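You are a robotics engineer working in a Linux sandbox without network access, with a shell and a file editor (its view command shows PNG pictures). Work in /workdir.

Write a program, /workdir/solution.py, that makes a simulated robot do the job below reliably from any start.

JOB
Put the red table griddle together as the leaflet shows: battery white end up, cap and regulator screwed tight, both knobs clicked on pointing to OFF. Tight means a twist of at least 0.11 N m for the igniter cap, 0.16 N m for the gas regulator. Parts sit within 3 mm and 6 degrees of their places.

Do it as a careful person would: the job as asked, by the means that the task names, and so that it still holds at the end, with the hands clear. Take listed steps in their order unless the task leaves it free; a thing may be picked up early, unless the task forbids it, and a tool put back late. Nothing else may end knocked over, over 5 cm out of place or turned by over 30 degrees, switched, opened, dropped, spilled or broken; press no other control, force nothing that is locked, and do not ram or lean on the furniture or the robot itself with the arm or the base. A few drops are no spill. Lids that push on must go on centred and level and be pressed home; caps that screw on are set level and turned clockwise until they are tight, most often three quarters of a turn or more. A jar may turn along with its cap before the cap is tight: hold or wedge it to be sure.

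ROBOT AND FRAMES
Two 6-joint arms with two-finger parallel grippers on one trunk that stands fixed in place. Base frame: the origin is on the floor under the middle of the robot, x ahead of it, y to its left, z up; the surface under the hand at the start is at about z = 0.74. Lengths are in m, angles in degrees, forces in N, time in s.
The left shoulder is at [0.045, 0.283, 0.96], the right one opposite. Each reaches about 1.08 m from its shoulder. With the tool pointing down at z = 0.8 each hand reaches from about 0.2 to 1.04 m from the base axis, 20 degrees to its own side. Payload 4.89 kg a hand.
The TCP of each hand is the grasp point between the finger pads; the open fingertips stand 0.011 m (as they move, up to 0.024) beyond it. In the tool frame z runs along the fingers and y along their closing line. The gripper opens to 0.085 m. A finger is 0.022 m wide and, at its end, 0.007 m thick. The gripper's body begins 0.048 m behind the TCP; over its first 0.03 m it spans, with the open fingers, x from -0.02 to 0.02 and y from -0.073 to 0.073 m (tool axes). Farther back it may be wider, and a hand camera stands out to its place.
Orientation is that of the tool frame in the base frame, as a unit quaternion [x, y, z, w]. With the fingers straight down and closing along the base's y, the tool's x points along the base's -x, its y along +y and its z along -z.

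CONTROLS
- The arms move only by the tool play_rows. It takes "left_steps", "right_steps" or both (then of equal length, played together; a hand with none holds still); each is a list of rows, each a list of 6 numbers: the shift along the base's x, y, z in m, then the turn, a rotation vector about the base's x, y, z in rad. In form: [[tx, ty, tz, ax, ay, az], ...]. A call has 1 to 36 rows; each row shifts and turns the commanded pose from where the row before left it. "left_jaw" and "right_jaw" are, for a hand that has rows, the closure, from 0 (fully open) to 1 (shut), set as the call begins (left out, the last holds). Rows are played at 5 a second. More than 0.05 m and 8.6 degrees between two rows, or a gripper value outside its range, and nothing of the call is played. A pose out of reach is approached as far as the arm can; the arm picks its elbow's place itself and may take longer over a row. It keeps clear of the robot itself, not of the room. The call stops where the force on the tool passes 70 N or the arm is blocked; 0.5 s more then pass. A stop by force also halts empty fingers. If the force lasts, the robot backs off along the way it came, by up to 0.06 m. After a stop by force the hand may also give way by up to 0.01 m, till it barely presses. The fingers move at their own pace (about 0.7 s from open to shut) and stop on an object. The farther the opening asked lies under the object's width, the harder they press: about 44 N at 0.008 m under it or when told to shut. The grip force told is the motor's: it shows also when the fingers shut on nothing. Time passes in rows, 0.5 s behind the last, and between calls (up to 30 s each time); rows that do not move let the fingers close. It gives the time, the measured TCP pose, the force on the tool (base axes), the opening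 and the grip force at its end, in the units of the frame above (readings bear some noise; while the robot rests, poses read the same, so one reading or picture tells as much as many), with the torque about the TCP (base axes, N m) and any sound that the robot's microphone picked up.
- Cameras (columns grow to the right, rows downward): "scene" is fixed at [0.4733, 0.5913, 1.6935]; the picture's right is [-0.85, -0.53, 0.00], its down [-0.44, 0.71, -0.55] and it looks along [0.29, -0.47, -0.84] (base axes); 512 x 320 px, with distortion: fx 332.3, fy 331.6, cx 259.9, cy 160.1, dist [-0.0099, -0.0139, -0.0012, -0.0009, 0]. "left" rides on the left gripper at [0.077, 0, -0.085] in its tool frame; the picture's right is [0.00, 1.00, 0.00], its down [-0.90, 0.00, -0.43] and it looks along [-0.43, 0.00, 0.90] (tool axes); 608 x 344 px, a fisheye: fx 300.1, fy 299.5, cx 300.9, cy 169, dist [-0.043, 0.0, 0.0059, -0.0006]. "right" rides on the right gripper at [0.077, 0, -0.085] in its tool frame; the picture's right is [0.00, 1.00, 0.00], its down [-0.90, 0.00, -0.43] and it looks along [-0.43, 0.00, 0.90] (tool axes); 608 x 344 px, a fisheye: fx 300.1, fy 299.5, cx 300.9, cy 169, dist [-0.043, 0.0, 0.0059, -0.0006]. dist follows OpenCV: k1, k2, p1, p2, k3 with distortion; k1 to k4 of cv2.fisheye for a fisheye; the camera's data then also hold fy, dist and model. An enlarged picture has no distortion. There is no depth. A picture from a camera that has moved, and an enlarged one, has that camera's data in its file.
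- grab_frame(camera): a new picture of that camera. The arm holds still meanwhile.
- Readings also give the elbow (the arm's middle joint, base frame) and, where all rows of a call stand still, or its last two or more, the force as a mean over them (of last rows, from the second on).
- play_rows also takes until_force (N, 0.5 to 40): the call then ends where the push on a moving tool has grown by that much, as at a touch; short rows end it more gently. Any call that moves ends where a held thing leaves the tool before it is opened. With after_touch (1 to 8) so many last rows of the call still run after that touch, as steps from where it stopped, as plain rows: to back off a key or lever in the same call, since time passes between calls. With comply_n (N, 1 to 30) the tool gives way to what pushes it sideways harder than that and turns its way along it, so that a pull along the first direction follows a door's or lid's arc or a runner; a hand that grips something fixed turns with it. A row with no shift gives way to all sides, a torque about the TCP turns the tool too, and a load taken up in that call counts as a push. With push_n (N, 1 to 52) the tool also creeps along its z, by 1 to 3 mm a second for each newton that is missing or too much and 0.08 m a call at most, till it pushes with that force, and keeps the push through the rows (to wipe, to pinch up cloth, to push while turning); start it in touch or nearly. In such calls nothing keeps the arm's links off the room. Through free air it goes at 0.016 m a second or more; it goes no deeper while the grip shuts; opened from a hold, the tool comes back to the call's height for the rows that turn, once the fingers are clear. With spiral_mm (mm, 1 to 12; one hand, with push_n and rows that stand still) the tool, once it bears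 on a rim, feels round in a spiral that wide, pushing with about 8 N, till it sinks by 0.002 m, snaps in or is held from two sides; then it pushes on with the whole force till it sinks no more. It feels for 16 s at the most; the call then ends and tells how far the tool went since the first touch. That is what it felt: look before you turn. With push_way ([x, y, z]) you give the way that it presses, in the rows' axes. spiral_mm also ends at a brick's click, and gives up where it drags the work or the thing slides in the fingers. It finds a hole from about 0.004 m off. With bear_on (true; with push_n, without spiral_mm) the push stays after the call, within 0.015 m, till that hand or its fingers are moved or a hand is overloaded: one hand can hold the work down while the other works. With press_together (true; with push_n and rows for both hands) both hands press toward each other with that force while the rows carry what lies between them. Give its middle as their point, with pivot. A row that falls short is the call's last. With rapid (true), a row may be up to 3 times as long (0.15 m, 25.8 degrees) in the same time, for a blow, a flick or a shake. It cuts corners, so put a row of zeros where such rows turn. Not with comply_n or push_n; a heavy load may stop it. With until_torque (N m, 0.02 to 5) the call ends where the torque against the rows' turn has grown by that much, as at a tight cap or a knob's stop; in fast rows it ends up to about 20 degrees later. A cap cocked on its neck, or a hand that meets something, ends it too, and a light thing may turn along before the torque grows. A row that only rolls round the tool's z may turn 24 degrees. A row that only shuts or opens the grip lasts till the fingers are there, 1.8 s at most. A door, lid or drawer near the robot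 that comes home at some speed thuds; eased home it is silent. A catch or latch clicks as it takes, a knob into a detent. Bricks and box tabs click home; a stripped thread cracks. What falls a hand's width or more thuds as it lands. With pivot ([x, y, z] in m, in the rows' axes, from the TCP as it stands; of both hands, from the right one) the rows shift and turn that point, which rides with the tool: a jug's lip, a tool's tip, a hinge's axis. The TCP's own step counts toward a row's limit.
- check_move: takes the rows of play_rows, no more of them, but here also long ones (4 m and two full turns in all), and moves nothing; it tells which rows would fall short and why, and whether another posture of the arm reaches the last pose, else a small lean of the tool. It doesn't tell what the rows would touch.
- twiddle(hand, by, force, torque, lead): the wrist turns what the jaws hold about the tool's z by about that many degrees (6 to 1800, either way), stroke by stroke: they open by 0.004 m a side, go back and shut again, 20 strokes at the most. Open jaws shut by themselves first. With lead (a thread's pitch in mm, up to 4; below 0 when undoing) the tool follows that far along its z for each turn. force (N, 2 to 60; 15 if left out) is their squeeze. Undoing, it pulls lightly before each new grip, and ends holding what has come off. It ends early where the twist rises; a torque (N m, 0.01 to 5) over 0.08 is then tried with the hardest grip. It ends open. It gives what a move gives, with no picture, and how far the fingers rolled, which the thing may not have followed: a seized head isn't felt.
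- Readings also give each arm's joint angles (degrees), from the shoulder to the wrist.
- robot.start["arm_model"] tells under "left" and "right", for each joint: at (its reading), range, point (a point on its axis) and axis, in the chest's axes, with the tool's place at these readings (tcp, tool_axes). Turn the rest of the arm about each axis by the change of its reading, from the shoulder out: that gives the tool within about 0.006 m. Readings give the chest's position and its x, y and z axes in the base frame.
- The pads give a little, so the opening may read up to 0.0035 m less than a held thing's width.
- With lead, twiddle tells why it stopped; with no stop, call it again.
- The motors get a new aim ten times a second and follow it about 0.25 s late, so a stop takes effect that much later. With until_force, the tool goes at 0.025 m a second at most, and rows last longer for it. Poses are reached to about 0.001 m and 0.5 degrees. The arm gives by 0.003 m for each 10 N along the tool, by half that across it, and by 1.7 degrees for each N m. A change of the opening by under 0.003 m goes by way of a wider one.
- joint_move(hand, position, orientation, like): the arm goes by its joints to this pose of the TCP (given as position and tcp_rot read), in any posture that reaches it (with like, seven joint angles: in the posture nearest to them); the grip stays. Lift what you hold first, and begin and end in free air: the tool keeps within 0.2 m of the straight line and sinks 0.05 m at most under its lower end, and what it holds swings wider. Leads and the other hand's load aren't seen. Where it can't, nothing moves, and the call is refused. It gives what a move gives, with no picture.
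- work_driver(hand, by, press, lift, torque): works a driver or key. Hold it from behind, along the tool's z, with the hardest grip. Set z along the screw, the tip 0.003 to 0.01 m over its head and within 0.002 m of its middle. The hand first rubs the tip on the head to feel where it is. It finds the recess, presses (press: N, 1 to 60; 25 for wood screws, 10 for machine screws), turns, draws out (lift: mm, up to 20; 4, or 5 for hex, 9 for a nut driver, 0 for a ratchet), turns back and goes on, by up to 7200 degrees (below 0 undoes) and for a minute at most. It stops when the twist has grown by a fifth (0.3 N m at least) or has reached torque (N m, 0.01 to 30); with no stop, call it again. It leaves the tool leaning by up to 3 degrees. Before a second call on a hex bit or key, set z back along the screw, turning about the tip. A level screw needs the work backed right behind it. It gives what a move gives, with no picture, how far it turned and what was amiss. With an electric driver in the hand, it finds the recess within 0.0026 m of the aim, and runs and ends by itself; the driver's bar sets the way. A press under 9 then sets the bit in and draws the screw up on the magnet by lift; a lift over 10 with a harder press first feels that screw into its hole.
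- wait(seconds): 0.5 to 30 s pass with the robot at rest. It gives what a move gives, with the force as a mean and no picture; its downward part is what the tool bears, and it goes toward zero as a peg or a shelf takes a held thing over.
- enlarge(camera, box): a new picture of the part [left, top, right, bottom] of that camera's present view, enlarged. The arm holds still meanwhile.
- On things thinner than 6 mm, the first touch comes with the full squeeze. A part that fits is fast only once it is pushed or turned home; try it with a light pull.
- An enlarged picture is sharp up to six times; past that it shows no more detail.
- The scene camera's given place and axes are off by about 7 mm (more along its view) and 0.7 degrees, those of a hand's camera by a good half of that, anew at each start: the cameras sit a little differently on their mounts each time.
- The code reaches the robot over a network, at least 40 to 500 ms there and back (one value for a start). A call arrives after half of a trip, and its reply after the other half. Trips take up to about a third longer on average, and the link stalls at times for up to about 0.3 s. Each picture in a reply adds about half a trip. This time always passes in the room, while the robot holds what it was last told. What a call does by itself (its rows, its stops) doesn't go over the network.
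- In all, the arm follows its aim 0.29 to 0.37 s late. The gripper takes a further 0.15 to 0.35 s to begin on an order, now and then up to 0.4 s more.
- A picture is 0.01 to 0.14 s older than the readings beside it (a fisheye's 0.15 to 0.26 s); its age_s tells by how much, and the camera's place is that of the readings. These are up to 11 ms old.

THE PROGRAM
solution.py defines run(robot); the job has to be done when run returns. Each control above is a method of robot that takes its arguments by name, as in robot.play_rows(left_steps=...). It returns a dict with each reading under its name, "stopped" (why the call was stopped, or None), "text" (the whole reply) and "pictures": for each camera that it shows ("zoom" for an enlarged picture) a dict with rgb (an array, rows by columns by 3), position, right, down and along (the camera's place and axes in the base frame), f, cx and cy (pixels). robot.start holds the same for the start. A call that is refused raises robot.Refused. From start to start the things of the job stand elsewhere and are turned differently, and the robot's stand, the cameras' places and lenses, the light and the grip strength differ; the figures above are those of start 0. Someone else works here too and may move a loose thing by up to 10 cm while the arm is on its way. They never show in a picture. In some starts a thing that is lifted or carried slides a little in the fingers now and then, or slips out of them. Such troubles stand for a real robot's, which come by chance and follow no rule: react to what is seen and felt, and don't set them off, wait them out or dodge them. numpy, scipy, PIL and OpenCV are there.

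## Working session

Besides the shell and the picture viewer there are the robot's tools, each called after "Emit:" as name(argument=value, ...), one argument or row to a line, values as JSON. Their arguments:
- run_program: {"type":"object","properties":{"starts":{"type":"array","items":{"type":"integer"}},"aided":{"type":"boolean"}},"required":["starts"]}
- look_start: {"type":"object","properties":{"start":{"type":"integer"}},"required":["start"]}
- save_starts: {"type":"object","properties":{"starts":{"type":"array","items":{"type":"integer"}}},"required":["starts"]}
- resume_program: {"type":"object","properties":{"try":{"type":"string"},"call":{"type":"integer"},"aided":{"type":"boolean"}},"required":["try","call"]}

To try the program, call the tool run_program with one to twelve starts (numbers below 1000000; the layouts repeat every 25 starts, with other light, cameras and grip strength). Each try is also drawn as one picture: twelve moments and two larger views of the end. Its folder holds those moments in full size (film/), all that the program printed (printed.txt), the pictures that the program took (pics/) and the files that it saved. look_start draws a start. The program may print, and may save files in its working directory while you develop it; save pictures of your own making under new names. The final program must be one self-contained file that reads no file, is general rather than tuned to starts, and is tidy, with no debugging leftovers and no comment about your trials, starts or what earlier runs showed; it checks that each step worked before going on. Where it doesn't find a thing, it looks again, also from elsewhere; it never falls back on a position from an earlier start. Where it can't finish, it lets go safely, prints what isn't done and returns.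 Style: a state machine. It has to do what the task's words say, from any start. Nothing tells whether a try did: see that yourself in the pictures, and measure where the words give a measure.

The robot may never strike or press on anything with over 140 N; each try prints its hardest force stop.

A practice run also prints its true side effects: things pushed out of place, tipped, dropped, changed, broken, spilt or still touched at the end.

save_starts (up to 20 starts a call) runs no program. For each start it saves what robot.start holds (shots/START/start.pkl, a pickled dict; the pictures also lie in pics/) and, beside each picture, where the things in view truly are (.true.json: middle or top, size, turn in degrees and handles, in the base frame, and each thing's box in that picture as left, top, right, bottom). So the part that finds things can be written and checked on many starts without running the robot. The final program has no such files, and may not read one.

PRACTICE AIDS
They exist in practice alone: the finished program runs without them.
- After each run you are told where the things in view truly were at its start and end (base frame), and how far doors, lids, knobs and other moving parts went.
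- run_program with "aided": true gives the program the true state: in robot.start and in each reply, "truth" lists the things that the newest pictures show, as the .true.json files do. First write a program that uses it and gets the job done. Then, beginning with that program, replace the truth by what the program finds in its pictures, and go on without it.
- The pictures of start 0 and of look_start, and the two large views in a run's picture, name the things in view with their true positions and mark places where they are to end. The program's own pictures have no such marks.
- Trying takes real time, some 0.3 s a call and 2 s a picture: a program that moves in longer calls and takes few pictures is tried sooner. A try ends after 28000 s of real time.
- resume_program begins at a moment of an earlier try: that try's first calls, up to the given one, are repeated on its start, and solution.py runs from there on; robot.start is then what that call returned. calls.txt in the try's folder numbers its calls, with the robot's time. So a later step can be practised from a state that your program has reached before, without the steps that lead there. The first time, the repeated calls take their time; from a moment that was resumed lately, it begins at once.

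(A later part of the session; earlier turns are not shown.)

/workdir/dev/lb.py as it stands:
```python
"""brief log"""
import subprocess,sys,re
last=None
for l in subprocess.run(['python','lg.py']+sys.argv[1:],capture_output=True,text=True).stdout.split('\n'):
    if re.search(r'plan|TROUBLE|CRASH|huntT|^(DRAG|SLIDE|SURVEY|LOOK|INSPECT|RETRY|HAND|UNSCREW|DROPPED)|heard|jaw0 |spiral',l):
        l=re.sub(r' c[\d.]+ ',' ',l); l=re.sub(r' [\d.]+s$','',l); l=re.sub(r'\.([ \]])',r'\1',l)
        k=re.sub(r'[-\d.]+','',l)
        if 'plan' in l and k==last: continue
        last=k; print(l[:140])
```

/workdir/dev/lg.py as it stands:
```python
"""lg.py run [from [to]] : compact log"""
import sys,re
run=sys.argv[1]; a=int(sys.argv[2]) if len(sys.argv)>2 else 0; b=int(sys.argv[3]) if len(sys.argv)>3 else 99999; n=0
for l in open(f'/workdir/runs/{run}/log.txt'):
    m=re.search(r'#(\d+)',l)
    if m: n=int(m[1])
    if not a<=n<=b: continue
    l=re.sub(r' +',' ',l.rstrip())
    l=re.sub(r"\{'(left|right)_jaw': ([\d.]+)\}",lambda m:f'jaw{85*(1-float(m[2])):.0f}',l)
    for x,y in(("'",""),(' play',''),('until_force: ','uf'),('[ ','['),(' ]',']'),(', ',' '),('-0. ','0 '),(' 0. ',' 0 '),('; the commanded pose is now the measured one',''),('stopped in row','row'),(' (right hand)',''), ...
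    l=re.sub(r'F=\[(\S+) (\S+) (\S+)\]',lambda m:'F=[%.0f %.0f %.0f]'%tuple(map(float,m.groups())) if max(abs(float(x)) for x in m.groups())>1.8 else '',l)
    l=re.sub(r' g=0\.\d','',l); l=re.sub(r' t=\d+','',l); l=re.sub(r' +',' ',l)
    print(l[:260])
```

Emit:
run_program(
  starts=[100,101,102,104,106,107,109,111],
  aided=true,
)

```text
start 100: the program ran to its end; ended at 764 s after 285 calls; force stops 0; side effects: none; picture: runs/032_start100/film.png
truly, at the start (base frame, m): table griddle body middle [0.84, 0.076, 0.781], turned -87.0 degrees; burner tube middle [0.78, -0.115, 0.749], turned -90.0 degrees; burner tube middle [0.774, -0.185, 0.749], turned -92.0 degrees; igniter battery middle [0.899, -0.192, 0.771], turned -94.0 degrees; short wind guard middle [0.886, 0.366, 0.772], turned -93.0 degrees; short wind guard middle [0.926, 0.364, 0.772], turned -93.0 degrees; long wind guard middle [0.966, 0.361, 0.772], turned -93.0 degrees; drip cup middle [1.0, -0.214, 0.76], turned -90.0 degrees; small cooking plate middle [0.736, 0.441, 0.759], turned -93.0 degrees; control knob middle [0.787, -0.248, 0.75], turned -86.0 degrees; control knob middle [0.731, -0.345, 0.75], turned -88.0 degrees; igniter cap middle [0.94, -0.247, 0.75], turned -98.0 degrees; gas regulator middle [0.937, -0.323, 0.765], turned -85.0 degrees; battery holder middle [0.899, -0.192, 0.75], turned -94.0 degrees
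truly, at the end (base frame, m): table griddle body middle [0.795, 0.075, 0.781], turned -87.0 degrees; burner tube middle [0.811, 0.016, 0.783], turned -87.0 degrees; burner tube middle [0.803, 0.135, 0.783], turned -87.0 degrees; short wind guard middle [0.798, 0.221, 0.8], turned 4.0 degrees; short wind guard middle [0.816, -0.07, 0.8], turned 3.0 degrees; long wind guard middle [0.901, 0.116, 0.8], turned -87.0 degrees; drip cup middle [0.93, -0.019, 0.786], turned -87.0 degrees; small cooking plate middle [0.819, 0.075, 0.827], turned -86.0 degrees; control knob middle [0.672, 0.11, 0.798], turned -87.0 degrees; control knob middle [0.677, 0.024, 0.798], turned -87.0 degrees; igniter cap middle [0.668, 0.177, 0.798], turned -113.0 degrees; gas regulator middle [0.681, -0.042, 0.815], turned -85.0 degrees; folded grey t-shirt middle [0.443, 0.774, 0.771], turned 1.0 degrees; orange napkin middle [0.725, -0.641, 0.746]; folded grey t-shirt middle [0.439, 0.783, 0.75], turned -1.0 degrees
The griddle is put together.
clock 764.0 calls 285 cpu 89

start 101: the program ran to its end; ended at 524 s after 155 calls; force stops 0; side effects: tg cap on the floor; picture: runs/032_start101/film.png
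truly, at the start (base frame, m): table griddle body middle [0.856, 0.089, 0.781], turned -92.0 degrees; burner tube middle [0.738, -0.109, 0.749], turned -94.0 degrees; burner tube middle [0.695, -0.167, 0.749], turned -89.0 degrees; igniter battery middle [0.89, -0.148, 0.771], turned -122.0 degrees; short wind guard middle [0.92, 0.394, 0.772], turned -81.0 degrees; short wind guard middle [0.959, 0.401, 0.772], turned -81.0 degrees; long wind guard middle [0.999, 0.407, 0.772], turned -81.0 degrees; drip cup middle [0.909, -0.303, 0.76], turned -84.0 degrees; small cooking plate middle [0.752, 0.426, 0.759], turned -89.0 degrees; control knob middle [0.747, -0.235, 0.75], turned -56.0 degrees; control knob middle [0.715, -0.314, 0.75], turned -154.0 degrees; igniter cap middle [0.864, -0.237, 0.75], turned -62.0 degrees; gas regulator middle [0.843, -0.34, 0.765], turned -73.0 degrees; battery holder middle [0.89, -0.148, 0.75], turned -122.0 degrees; orange napkin middle [0.725, -0.641, 0.746]
truly, at the end (base frame, m): table griddle body middle [0.796, 0.092, 0.781], turned -91.0 degrees; burner tube middle [0.81, 0.152, 0.783], turned -91.0 degrees; burner tube middle [0.807, 0.031, 0.783], turned -91.0 degrees; igniter battery middle [0.678, 0.204, 0.781], turned -120.0 degrees; short wind guard middle [0.92, 0.394, 0.772], turned -81.0 degrees; short wind guard middle [0.959, 0.401, 0.772], turned -81.0 degrees; long wind guard middle [0.999, 0.407, 0.772], turned -81.0 degrees; drip cup middle [0.909, -0.303, 0.76], turned -84.0 degrees; small cooking plate middle [0.752, 0.426, 0.759], turned -89.0 degrees; control knob middle [0.747, -0.235, 0.75], turned -56.0 degrees; control knob middle [0.715, -0.314, 0.75], turned -154.0 degrees; igniter cap middle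 [-3.486, -3.229, 0.014], turned -141.0 degrees; gas regulator middle [0.843, -0.34, 0.765], turned -73.0 degrees; orange napkin middle [0.725, -0.641, 0.746]; folded grey t-shirt middle [0.443, 0.774, 0.771], turned 1.0 degrees; folded grey t-shirt middle [0.439, 0.783, 0.75], turned -1.0 degrees
# 82 CARRY: the right hand fell short: stopped in row 16 (right hand): the held thing left the tool; the commanded pose is now the measured one
Not found: igniter cap
Not done: igniter cap, gas regulator, knob, knob, long guard, short guard, short guard, drip cup, cooking plate
clock 524.2 calls 155 cpu 354

start 102: the program ran to its end; ended at 1008 s after 362 calls; force stops 0; side effects: none; picture: runs/032_start102/film.png
truly, at the start (base frame, m): table griddle body middle [0.875, 0.084, 0.781], turned -88.0 degrees; burner tube middle [0.774, -0.122, 0.749], turned -94.0 degrees; burner tube middle [0.69, -0.175, 0.749], turned -90.0 degrees; igniter battery middle [0.929, -0.148, 0.771], turned -93.0 degrees; short wind guard middle [0.93, 0.368, 0.772], turned -80.0 degrees; short wind guard middle [0.969, 0.375, 0.772], turned -80.0 degrees; long wind guard middle [1.009, 0.382, 0.772], turned -80.0 degrees; drip cup middle [1.016, -0.238, 0.76], turned -59.0 degrees; small cooking plate middle [0.743, 0.463, 0.759], turned -92.0 degrees; control knob middle [0.751, -0.231, 0.75], turned -48.0 degrees; control knob middle [0.676, -0.289, 0.75], turned -137.0 degrees; igniter cap middle [0.91, -0.229, 0.75], turned -88.0 degrees; gas regulator middle [0.847, -0.36, 0.765], turned -89.0 degrees
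truly, at the end (base frame, m): table griddle body middle [0.795, 0.084, 0.781], turned -87.0 degrees; burner tube middle [0.803, 0.144, 0.783], turned -87.0 degrees; burner tube middle [0.811, 0.025, 0.783], turned -87.0 degrees; short wind guard middle [0.799, 0.23, 0.8], turned 3.0 degrees; short wind guard middle [0.813, -0.062, 0.8], turned 3.0 degrees; long wind guard middle [0.9, 0.124, 0.8], turned -87.0 degrees; drip cup middle [0.928, -0.012, 0.786], turned -87.0 degrees; small cooking plate middle [0.818, 0.085, 0.827], turned -87.0 degrees; control knob middle [0.672, 0.121, 0.798], turned -86.0 degrees; control knob middle [0.676, 0.035, 0.798], turned -87.0 degrees; igniter cap middle [0.669, 0.188, 0.798], turned -118.0 degrees; gas regulator middle [0.679, -0.032, 0.815], turned -91.0 degrees; orange napkin middle [0.725, -0.641, 0.746]; folded grey t-shirt middle [0.443, 0.774, 0.771], turned 1.0 degrees; folded grey t-shirt middle [0.439, 0.783, 0.75], turned -1.0 degrees
# 197 APPROACH: the short guard is not where it was
# 239 APPROACH: the short guard is not where it was
The griddle is put together.
clock 1008.2 calls 362 cpu 267

start 104: the program ran to its end; ended at 784 s after 301 calls; force stops 0; side effects: none; picture: runs/032_start104/film.png
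truly, at the start (base frame, m): table griddle body middle [0.779, 0.079, 0.781], turned -87.0 degrees; burner tube middle [0.804, -0.118, 0.749], turned -94.0 degrees; burner tube middle [0.74, -0.182, 0.749], turned -90.0 degrees; igniter battery middle [0.94, -0.173, 0.771], turned -90.0 degrees; short wind guard middle [0.92, 0.435, 0.772], turned -106.0 degrees; short wind guard middle [0.958, 0.424, 0.772], turned -106.0 degrees; long wind guard middle [0.996, 0.413, 0.772], turned -106.0 degrees; drip cup middle [0.976, -0.279, 0.76], turned -109.0 degrees; small cooking plate middle [0.748, 0.407, 0.759], turned -89.0 degrees; control knob middle [0.674, -0.261, 0.75], turned -69.0 degrees; control knob middle [0.735, -0.33, 0.75], turned -85.0 degrees; igniter cap middle [0.872, -0.171, 0.75], turned -69.0 degrees; gas regulator middle [0.897, -0.312, 0.765], turned -97.0 degrees; battery holder middle [0.94, -0.173, 0.75], turned -90.0 degrees
truly, at the end (base frame, m): table griddle body middle [0.779, 0.079, 0.781], turned -87.0 degrees; burner tube middle [0.787, 0.139, 0.783], turned -87.0 degrees; burner tube middle [0.793, 0.018, 0.783], turned -87.0 degrees; igniter battery middle [0.651, 0.182, 0.781], turned -80.0 degrees; short wind guard middle [0.782, 0.225, 0.8], turned -177.0 degrees; short wind guard middle [0.799, -0.066, 0.8], turned -177.0 degrees; long wind guard middle [0.884, 0.12, 0.8], turned 93.0 degrees; drip cup middle [0.914, -0.017, 0.786], turned -87.0 degrees; small cooking plate middle [0.801, 0.08, 0.827], turned -87.0 degrees; control knob middle [0.655, 0.115, 0.798], turned -87.0 degrees; control knob middle [0.66, 0.029, 0.798], turned -87.0 degrees; igniter cap middle [0.652, 0.182, 0.798], turned -92.0 degrees;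 gas regulator middle [0.664, -0.038, 0.815], turned -88.0 degrees; orange napkin middle [0.725, -0.641, 0.746]; folded grey t-shirt middle [0.443, 0.774, 0.771], turned 1.0 degrees; folded grey t-shirt middle [0.439, 0.783, 0.75], turned -1.0 degrees
The griddle is put together.
clock 784.4 calls 301 cpu 91

start 106: the program ran to its end; ended at 860 s after 298 calls; force stops 0; side effects: none; picture: runs/032_start106/film.png
truly, at the start (base frame, m): table griddle body middle [0.882, 0.077, 0.781], turned -89.0 degrees; burner tube middle [0.784, -0.11, 0.749], turned -94.0 degrees; burner tube middle [0.703, -0.165, 0.749], turned -91.0 degrees; igniter battery middle [0.919, -0.152, 0.771], turned -71.0 degrees; short wind guard middle [0.946, 0.401, 0.772], turned -86.0 degrees; short wind guard middle [0.986, 0.403, 0.772], turned -86.0 degrees; long wind guard middle [1.026, 0.406, 0.772], turned -86.0 degrees; drip cup middle [0.921, -0.227, 0.76], turned -92.0 degrees; small cooking plate middle [0.749, 0.431, 0.759], turned -88.0 degrees; control knob middle [0.65, -0.249, 0.75], turned -91.0 degrees; control knob middle [0.709, -0.356, 0.75], turned -122.0 degrees; igniter cap middle [0.823, -0.182, 0.75], turned -111.0 degrees; gas regulator middle [0.843, -0.339, 0.765], turned -117.0 degrees
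truly, at the end (base frame, m): table griddle body middle [0.793, 0.077, 0.781], turned -89.0 degrees; burner tube middle [0.806, 0.017, 0.783], turned -89.0 degrees; burner tube middle [0.803, 0.137, 0.783], turned -89.0 degrees; short wind guard middle [0.801, 0.223, 0.8], turned 1.0 degrees; short wind guard middle [0.807, -0.069, 0.8], turned 1.0 degrees; long wind guard middle [0.9, 0.115, 0.8], turned -88.0 degrees; drip cup middle [0.925, -0.023, 0.786], turned -89.0 degrees; small cooking plate middle [0.816, 0.077, 0.827], turned -88.0 degrees; control knob middle [0.671, 0.117, 0.798], turned -89.0 degrees; control knob middle [0.673, 0.031, 0.798], turned -89.0 degrees; igniter cap middle [0.669, 0.184, 0.798], turned -142.0 degrees; gas regulator middle [0.674, -0.036, 0.815], turned -107.0 degrees; orange napkin middle [0.725, -0.64, 0.746]; folded grey t-shirt middle [0.443, 0.775, 0.771], turned 1.0 degrees; folded grey t-shirt middle [0.438, 0.783, 0.75], turned -1.0 degrees
# 181 APPROACH: the short guard is not where it was
The griddle is put together.
clock 859.8 calls 298 cpu 112

start 107: the program ran to its end; ended at 755 s after 292 calls; force stops 0; side effects: none; picture: runs/032_start107/film.png
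truly, at the start (base frame, m): table griddle body middle [0.81, 0.092, 0.781], turned -91.0 degrees; burner tube middle [0.738, -0.123, 0.749], turned -88.0 degrees; burner tube middle [0.747, -0.169, 0.749], turned -90.0 degrees; igniter battery middle [0.893, -0.109, 0.771], turned -101.0 degrees; short wind guard middle [0.896, 0.438, 0.772], turned -87.0 degrees; short wind guard middle [0.936, 0.44, 0.772], turned -87.0 degrees; long wind guard middle [0.975, 0.443, 0.772], turned -87.0 degrees; drip cup middle [0.983, -0.269, 0.76], turned -71.0 degrees; small cooking plate middle [0.727, 0.441, 0.759], turned -91.0 degrees; control knob middle [0.778, -0.25, 0.75], turned -43.0 degrees; control knob middle [0.657, -0.265, 0.75], turned -135.0 degrees; igniter cap middle [0.894, -0.194, 0.75], turned -109.0 degrees; gas regulator middle [0.903, -0.351, 0.765], turned -78.0 degrees; orange napkin middle [0.725, -0.64, 0.746]
truly, at the end (base frame, m): table griddle body middle [0.796, 0.093, 0.781], turned -91.0 degrees; burner tube middle [0.808, 0.153, 0.783], turned -91.0 degrees; burner tube middle [0.807, 0.034, 0.783], turned -91.0 degrees; igniter battery middle [0.676, 0.205, 0.781], turned -101.0 degrees; short wind guard middle [0.809, 0.237, 0.8], turned -1.0 degrees; short wind guard middle [0.806, -0.053, 0.8], turned -1.0 degrees; long wind guard middle [0.904, 0.127, 0.8], turned -91.0 degrees; drip cup middle [0.924, -0.011, 0.786], turned -91.0 degrees; small cooking plate middle [0.818, 0.092, 0.827], turned -91.0 degrees; control knob middle [0.674, 0.051, 0.798], turned -91.0 degrees; control knob middle [0.675, 0.137, 0.798], turned -92.0 degrees; igniter cap middle [0.676, 0.204, 0.798], turned -129.0 degrees; gas regulator middle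 [0.673, -0.016, 0.815], turned -81.0 degrees; orange napkin middle [0.725, -0.64, 0.746]; folded grey t-shirt middle [0.443, 0.775, 0.771], turned 1.0 degrees; folded grey t-shirt middle [0.438, 0.783, 0.75], turned -1.0 degrees
The griddle is put together.
clock 754.5 calls 292 cpu 91

start 109: the program ran to its end; ended at 709 s after 283 calls; force stops 0; side effects: none; picture: runs/032_start109/film.png
truly, at the start (base frame, m): table griddle body middle [0.8, 0.104, 0.781], turned -92.0 degrees; burner tube middle [0.788, -0.109, 0.749], turned -88.0 degrees; burner tube middle [0.799, -0.16, 0.749], turned -87.0 degrees; igniter battery middle [0.935, -0.112, 0.771], turned -100.0 degrees; short wind guard middle [0.882, 0.432, 0.772], turned -81.0 degrees; short wind guard middle [0.922, 0.438, 0.772], turned -81.0 degrees; long wind guard middle [0.961, 0.445, 0.772], turned -81.0 degrees; drip cup middle [0.937, -0.237, 0.76], turned -105.0 degrees; small cooking plate middle [0.727, 0.443, 0.759], turned -93.0 degrees; control knob middle [0.663, -0.201, 0.75], turned -60.0 degrees; control knob middle [0.662, -0.267, 0.75], turned -148.0 degrees; igniter cap middle [0.836, -0.285, 0.75], turned -89.0 degrees; gas regulator middle [0.87, -0.355, 0.765], turned -118.0 degrees
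truly, at the end (base frame, m): table griddle body middle [0.79, 0.105, 0.781], turned -92.0 degrees; burner tube middle [0.8, 0.044, 0.783], turned -91.0 degrees; burner tube middle [0.803, 0.164, 0.783], turned -91.0 degrees; igniter battery middle [0.672, 0.218, 0.781], turned -100.0 degrees; short wind guard middle [0.806, 0.249, 0.8], turned -2.0 degrees; short wind guard middle [0.798, -0.04, 0.8], turned -2.0 degrees; long wind guard middle [0.898, 0.138, 0.8], turned -92.0 degrees; drip cup middle [0.917, -0.002, 0.786], turned -92.0 degrees; small cooking plate middle [0.813, 0.103, 0.827], turned -92.0 degrees; control knob middle [0.668, 0.065, 0.798], turned -92.0 degrees; control knob middle [0.67, 0.151, 0.798], turned -91.0 degrees; igniter cap middle [0.672, 0.218, 0.798], turned -122.0 degrees; gas regulator middle [0.666, -0.002, 0.815], turned -122.0 degrees; orange napkin middle [0.725, -0.641, 0.746]; folded grey t-shirt middle [0.443, 0.774, 0.771], turned 1.0 degrees; folded grey t-shirt middle [0.439, 0.783, 0.75], turned -1.0 degrees
The griddle is put together.
clock 709.4 calls 283 cpu 91

start 111: the program ran to its end; ended at 847 s after 319 calls; force stops 0; side effects: none; picture: runs/032_start111/film.png
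truly, at the start (base frame, m): table griddle body middle [0.812, 0.083, 0.781], turned -91.0 degrees; burner tube middle [0.712, -0.123, 0.749], turned -95.0 degrees; burner tube middle [0.755, -0.181, 0.749], turned -88.0 degrees; igniter battery middle [0.916, -0.128, 0.771], turned -85.0 degrees; short wind guard middle [0.926, 0.385, 0.772], turned -95.0 degrees; short wind guard middle [0.965, 0.382, 0.772], turned -95.0 degrees; long wind guard middle [1.005, 0.378, 0.772], turned -95.0 degrees; drip cup middle [0.995, -0.27, 0.76], turned -54.0 degrees; small cooking plate middle [0.728, 0.454, 0.759], turned -85.0 degrees; control knob middle [0.734, -0.248, 0.75], turned -45.0 degrees; control knob middle [0.889, -0.302, 0.75], turned -91.0 degrees; igniter cap middle [0.792, -0.269, 0.75], turned -105.0 degrees; gas regulator middle [0.818, -0.33, 0.765], turned -89.0 degrees
truly, at the end (base frame, m): table griddle body middle [0.787, 0.084, 0.781], turned -90.0 degrees; burner tube middle [0.8, 0.143, 0.783], turned -91.0 degrees; burner tube middle [0.798, 0.025, 0.783], turned -90.0 degrees; short wind guard middle [0.8, 0.23, 0.8], turned -1.0 degrees; short wind guard middle [0.797, -0.062, 0.8], turned 0.0 degrees; long wind guard middle [0.895, 0.118, 0.8], turned -90.0 degrees; drip cup middle [0.916, -0.019, 0.786], turned -90.0 degrees; small cooking plate middle [0.811, 0.084, 0.827], turned -90.0 degrees; control knob middle [0.666, 0.042, 0.798], turned -90.0 degrees; control knob middle [0.666, 0.128, 0.798], turned -91.0 degrees; igniter cap middle [0.667, 0.195, 0.798], turned -139.0 degrees; gas regulator middle [0.665, -0.025, 0.815], turned -91.0 degrees; orange napkin middle [0.725, -0.64, 0.746]; folded grey t-shirt middle [0.443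, 0.775, 0.771], turned 1.0 degrees; folded grey t-shirt middle [0.438, 0.783, 0.75], turned -1.0 degrees
# 175 APPROACH: the long guard is not where it was
The griddle is put together.
clock 846.7 calls 319 cpu 150
```

```bash
cd /workdir/dev; python lg.py 032_start101 76 84 | cut -c1-200; for x in "102 192 200" "102 236 240" "106 178 182" "111 172 176"; do set -- $x; echo "== $x"; python lg.py 032_start$1 $2 $3 | grep -v look | cut -c1-150| grep "confirm\|plan\|SLIDE"; done; python lb.py 032_start102 197 300 | head -40; python vl.py 032_start102 197 239 032_start106 181 032_start111 175 -s 0.62
```

```text
 #76 r n=13 jaw60 p=[864.9 -236.5 845.4] w=60.0
 #77 look r
 confirm igniter cap m=0.96 d=[0.1 -0.1 0 0. 0 -0.2] at [863. -235. 740.] 0.1s
 plan SEAT [r w28+20 c0.1 lean0 hd20 at[863. -235. 768.]] -> [r w28+9 c0.0 lean0 hd14 at[676. 205. 820.]] 0.3s
APPROACH #77 igniter cap
 plan SEAT [r w28+20 c0.1 lean0 hd9 at[863. -235. 768.]] -> [r w28+9 c0.0 lean0 hd14 at[676. 205. 820.]] 0.0s
GRASP #77 igniter cap
 #78 r n=2 jaw48 p=[863.5 -235.9 845.6] w=48.0
 #79 r n=16 {uf6} p=[863.6 -235.7 769.7] w=48.0
 #80 look r
 confirm igniter cap m=0.97 d=[0.1 0.5 0.1 0 0 0.6] at [863. -236. 740.] 0.1s
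 #81 r n=1 jaw0 p=[863.7 -235.8 769.7] w=27.2 g=30.5
CARRY #81 igniter cap
 #82 r n=25 p=[781.8 -45.1 863.1] w=0.1 g=25.1 [heard: thud thud row 16: the held thing left the tool]
!!! TROUBLE the right hand fell short: row 16: the held thing left the tool
RECOVER #82 igniter cap
 #83 r n=1 jaw10 p=[782.8 -47. 863.1] w=10.0
 #84 r n=2 p=[782.6 -45.9 887.8] w=10.0
LOOK_AROUND #84 igniter cap
== 102 192 200
 confirm body m=0.82 d=[0.5 -0.8 0.2 0 0 -0.1] at [808. 83. 740.] 0.4s
 confirm long guard m=0.95 d=[0. 0.1 0 0 -0.7 -0.1] at [902. 123. 774.] 0.1s
 confirm guard block m=0.81 d=[-0.3 -0.4 -0.2 0 0 0.] at [918. 365. 740.] 0.2s
 confirm short guard m=0.73 d=[-1.6 0.2 21.2 0 -3.8 -0.1] at [916. 365. 767.] 0.1s
 plan SEAT [l w3+20 c1.1 lean0 hd-80 at[918. 365. 809.]] -> [l w3+9 c0.9 lean0 hd3 at[815. -62. 837.]] 0.5s
== 102 236 240
 confirm body m=0.85 d=[-0.6 3.1 -0.6 0.1 0 0.1] at [807. 86. 739.] 1.2s
 confirm body m=0.84 d=[0.3 0.6 0.1 0.1 0 0.2] at [808. 84. 740.] 1.5s
 confirm cooking plate m=0.85 d=[-0.1 0.1 0.1 0 0 0.] at [733. 463. 740.] 1.0s
 confirm guard block m=0.88 d=[-0.1 0.2 -0.1 0 0 0.] at [918. 365. 740.] 0.5s
 confirm battery holder m=0.95 d=[0.1 -0.3 -0.1 0 0 0.2] at [928. -147. 740.] 0.3s
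 confirm drip cup m=0.77 d=[-0.3 0.1 0 0 0. 0.1] at [1017. -237. 739.] 0.4s
 confirm guard block m=0.85 d=[0. -0.8 -0.3 0 0 -0.] at [918. 365. 739.] 0.2s
 confirm short guard m=0.74 d=[-1.6 0.1 21.3 0 -4.3 -0.2] at [917. 364. 766.] 0.1s
 plan SEAT [l w3+20 c1.6 lean0 hd-80 at[918. 365. 809.]] -> [l w3+9 c0.9 lean0 hd3 at[814. -59. 837.]] 0.6s
== 106 178 182
 confirm body m=0.90 d=[0.1 0.1 0.1 0 0 -0.1] at [804. 76. 740.] 0.1s
 confirm long guard m=0.93 d=[0 0.5 -0.1 0 -0.1 0.3] at [899. 114. 774.] 0.1s
 confirm guard block m=0.89 d=[-0.3 0.1 -0.1 0 0 -0.2] at [911. 397. 740.] 0.1s
 confirm short guard m=0.60 d=[-1.5 0 21.3 0 -4.2 -0.] at [910. 397. 768.] 0.1s
 plan SEAT [l w3+20 c1.2 lean0 hd-86 at[912. 397. 810.]] -> [l w3+9 c0.9 lean0 hd1 at[807. -70. 838.]] 0.4s
== 111 172 176
 confirm guard block m=0.61 d=[0.4 0 0.3 0 0 -0.1] at [910. 386. 740.] 0.2s
 confirm guard block m=0.67 d=[0.7 -0.6 -0.1 0 0 -0.] at [910. 385. 740.] 0.3s
 confirm long guard m=0.65 d=[-0.7 2.2 10.6 6.8 -7. 0.2] at [950. 384. 757.] 0.1s
 plan SEAT [l w3+20 c1.3 lean0 hd-95 at[950. 382. 809.]] -> [l w3+9 c1.9 lean0 hd-90 at[894. 118. 837.]] 0.6s
!!! TROUBLE the short guard is not where it was
 plan SEAT [l w3+20 lean0 hd-80 at[918 365 809]] -> [l w3+9 lean0 hd3 at[815 -62 837]]
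LOOK_AROUND #199 short guard
 huntT short guard m=0.46 at [758 557 759] up [-1 0 0]
 huntT short guard m=0.45 at [759 557 759] up [-1 0 0]
 huntT short guard m=0.42 at [758 536 779] up [-1 0 -0]
LOOK_AROUND #205 short guard
 huntT short guard m=0.37 at [621 518 742] up [-1 0 -0]
 huntT short guard m=0.36 at [624 507 750] up [0.99 0 -0.17]
 huntT short guard m=0.31 at [621 504 742] up [-1 0 0]
SURVEY #211 short guard
 huntT short guard m=0.40 at [819 -7 758] up [-1 0 -0]
 huntT short guard m=0.71 at [924 364 769] up [0.38 0.05 -0.92]
 huntT short guard m=0.49 at [823 -5 758] up [-1 0 0]
 huntT short guard m=0.71 at [924 365 769] up [0.38 0.04 -0.92]
 huntT short guard m=0.36 at [807 -8 758] up [-1 0 -0]
 huntT short guard m=0.73 at [924 365 770] up [0.37 0.01 -0.93]
SURVEY #223 short guard
 huntT short guard m=0.44 at [816 -7 757] up [-1 0 0]
 huntT short guard m=0.45 at [817 67 755] up [-1 0 0]
 huntT short guard m=0.39 at [818 -5 757] up [-1 0 -0]
 huntT short guard m=0.46 at [817 -17 756] up [-1 0 0]
 huntT short guard m=0.47 at [813 -14 757] up [-1 0 -0]
 huntT short guard m=0.47 at [817 67 755] up [-1 0 0]
!!! TROUBLE the short guard is not where it was
 plan SEAT [l w3+20 lean0 hd-80 at[918 365 809]] -> [l w3+9 lean0 hd3 at[814 -59 837]]
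LOOK_AROUND #241 short guard
 huntT short guard m=0.17 at [913 353 761] up [-1 0 -0]
 plan SEAT [l w3+20 lean0 hd-80 at[918 365 809]] -> [l w3+9 lean0 hd3 at[814 -59 837]]
 #254 l n=1 jaw0 p=[916.4 365.9 808.3] w=2.7 g=25.1
 plan SLIDE [l w3+20 lean0 hd-80 at[878 358 809]] -> [l w3+9 lean0 hd-80 at[930 367 809]]
 #275 l n=1 jaw0 p=[876.9 358.3 808.7] w=2.8 g=24.6
SLIDE #275 short guard slide guard block
 plan SEAT [l w3+20 lean0 hd-80 at[929 367 809]] -> [l w3+9 lean0 hd3 at[801 229 837]]
 #286 l n=1 jaw0 p=[928.6 368 809.1] w=2.7 g=24.6
```

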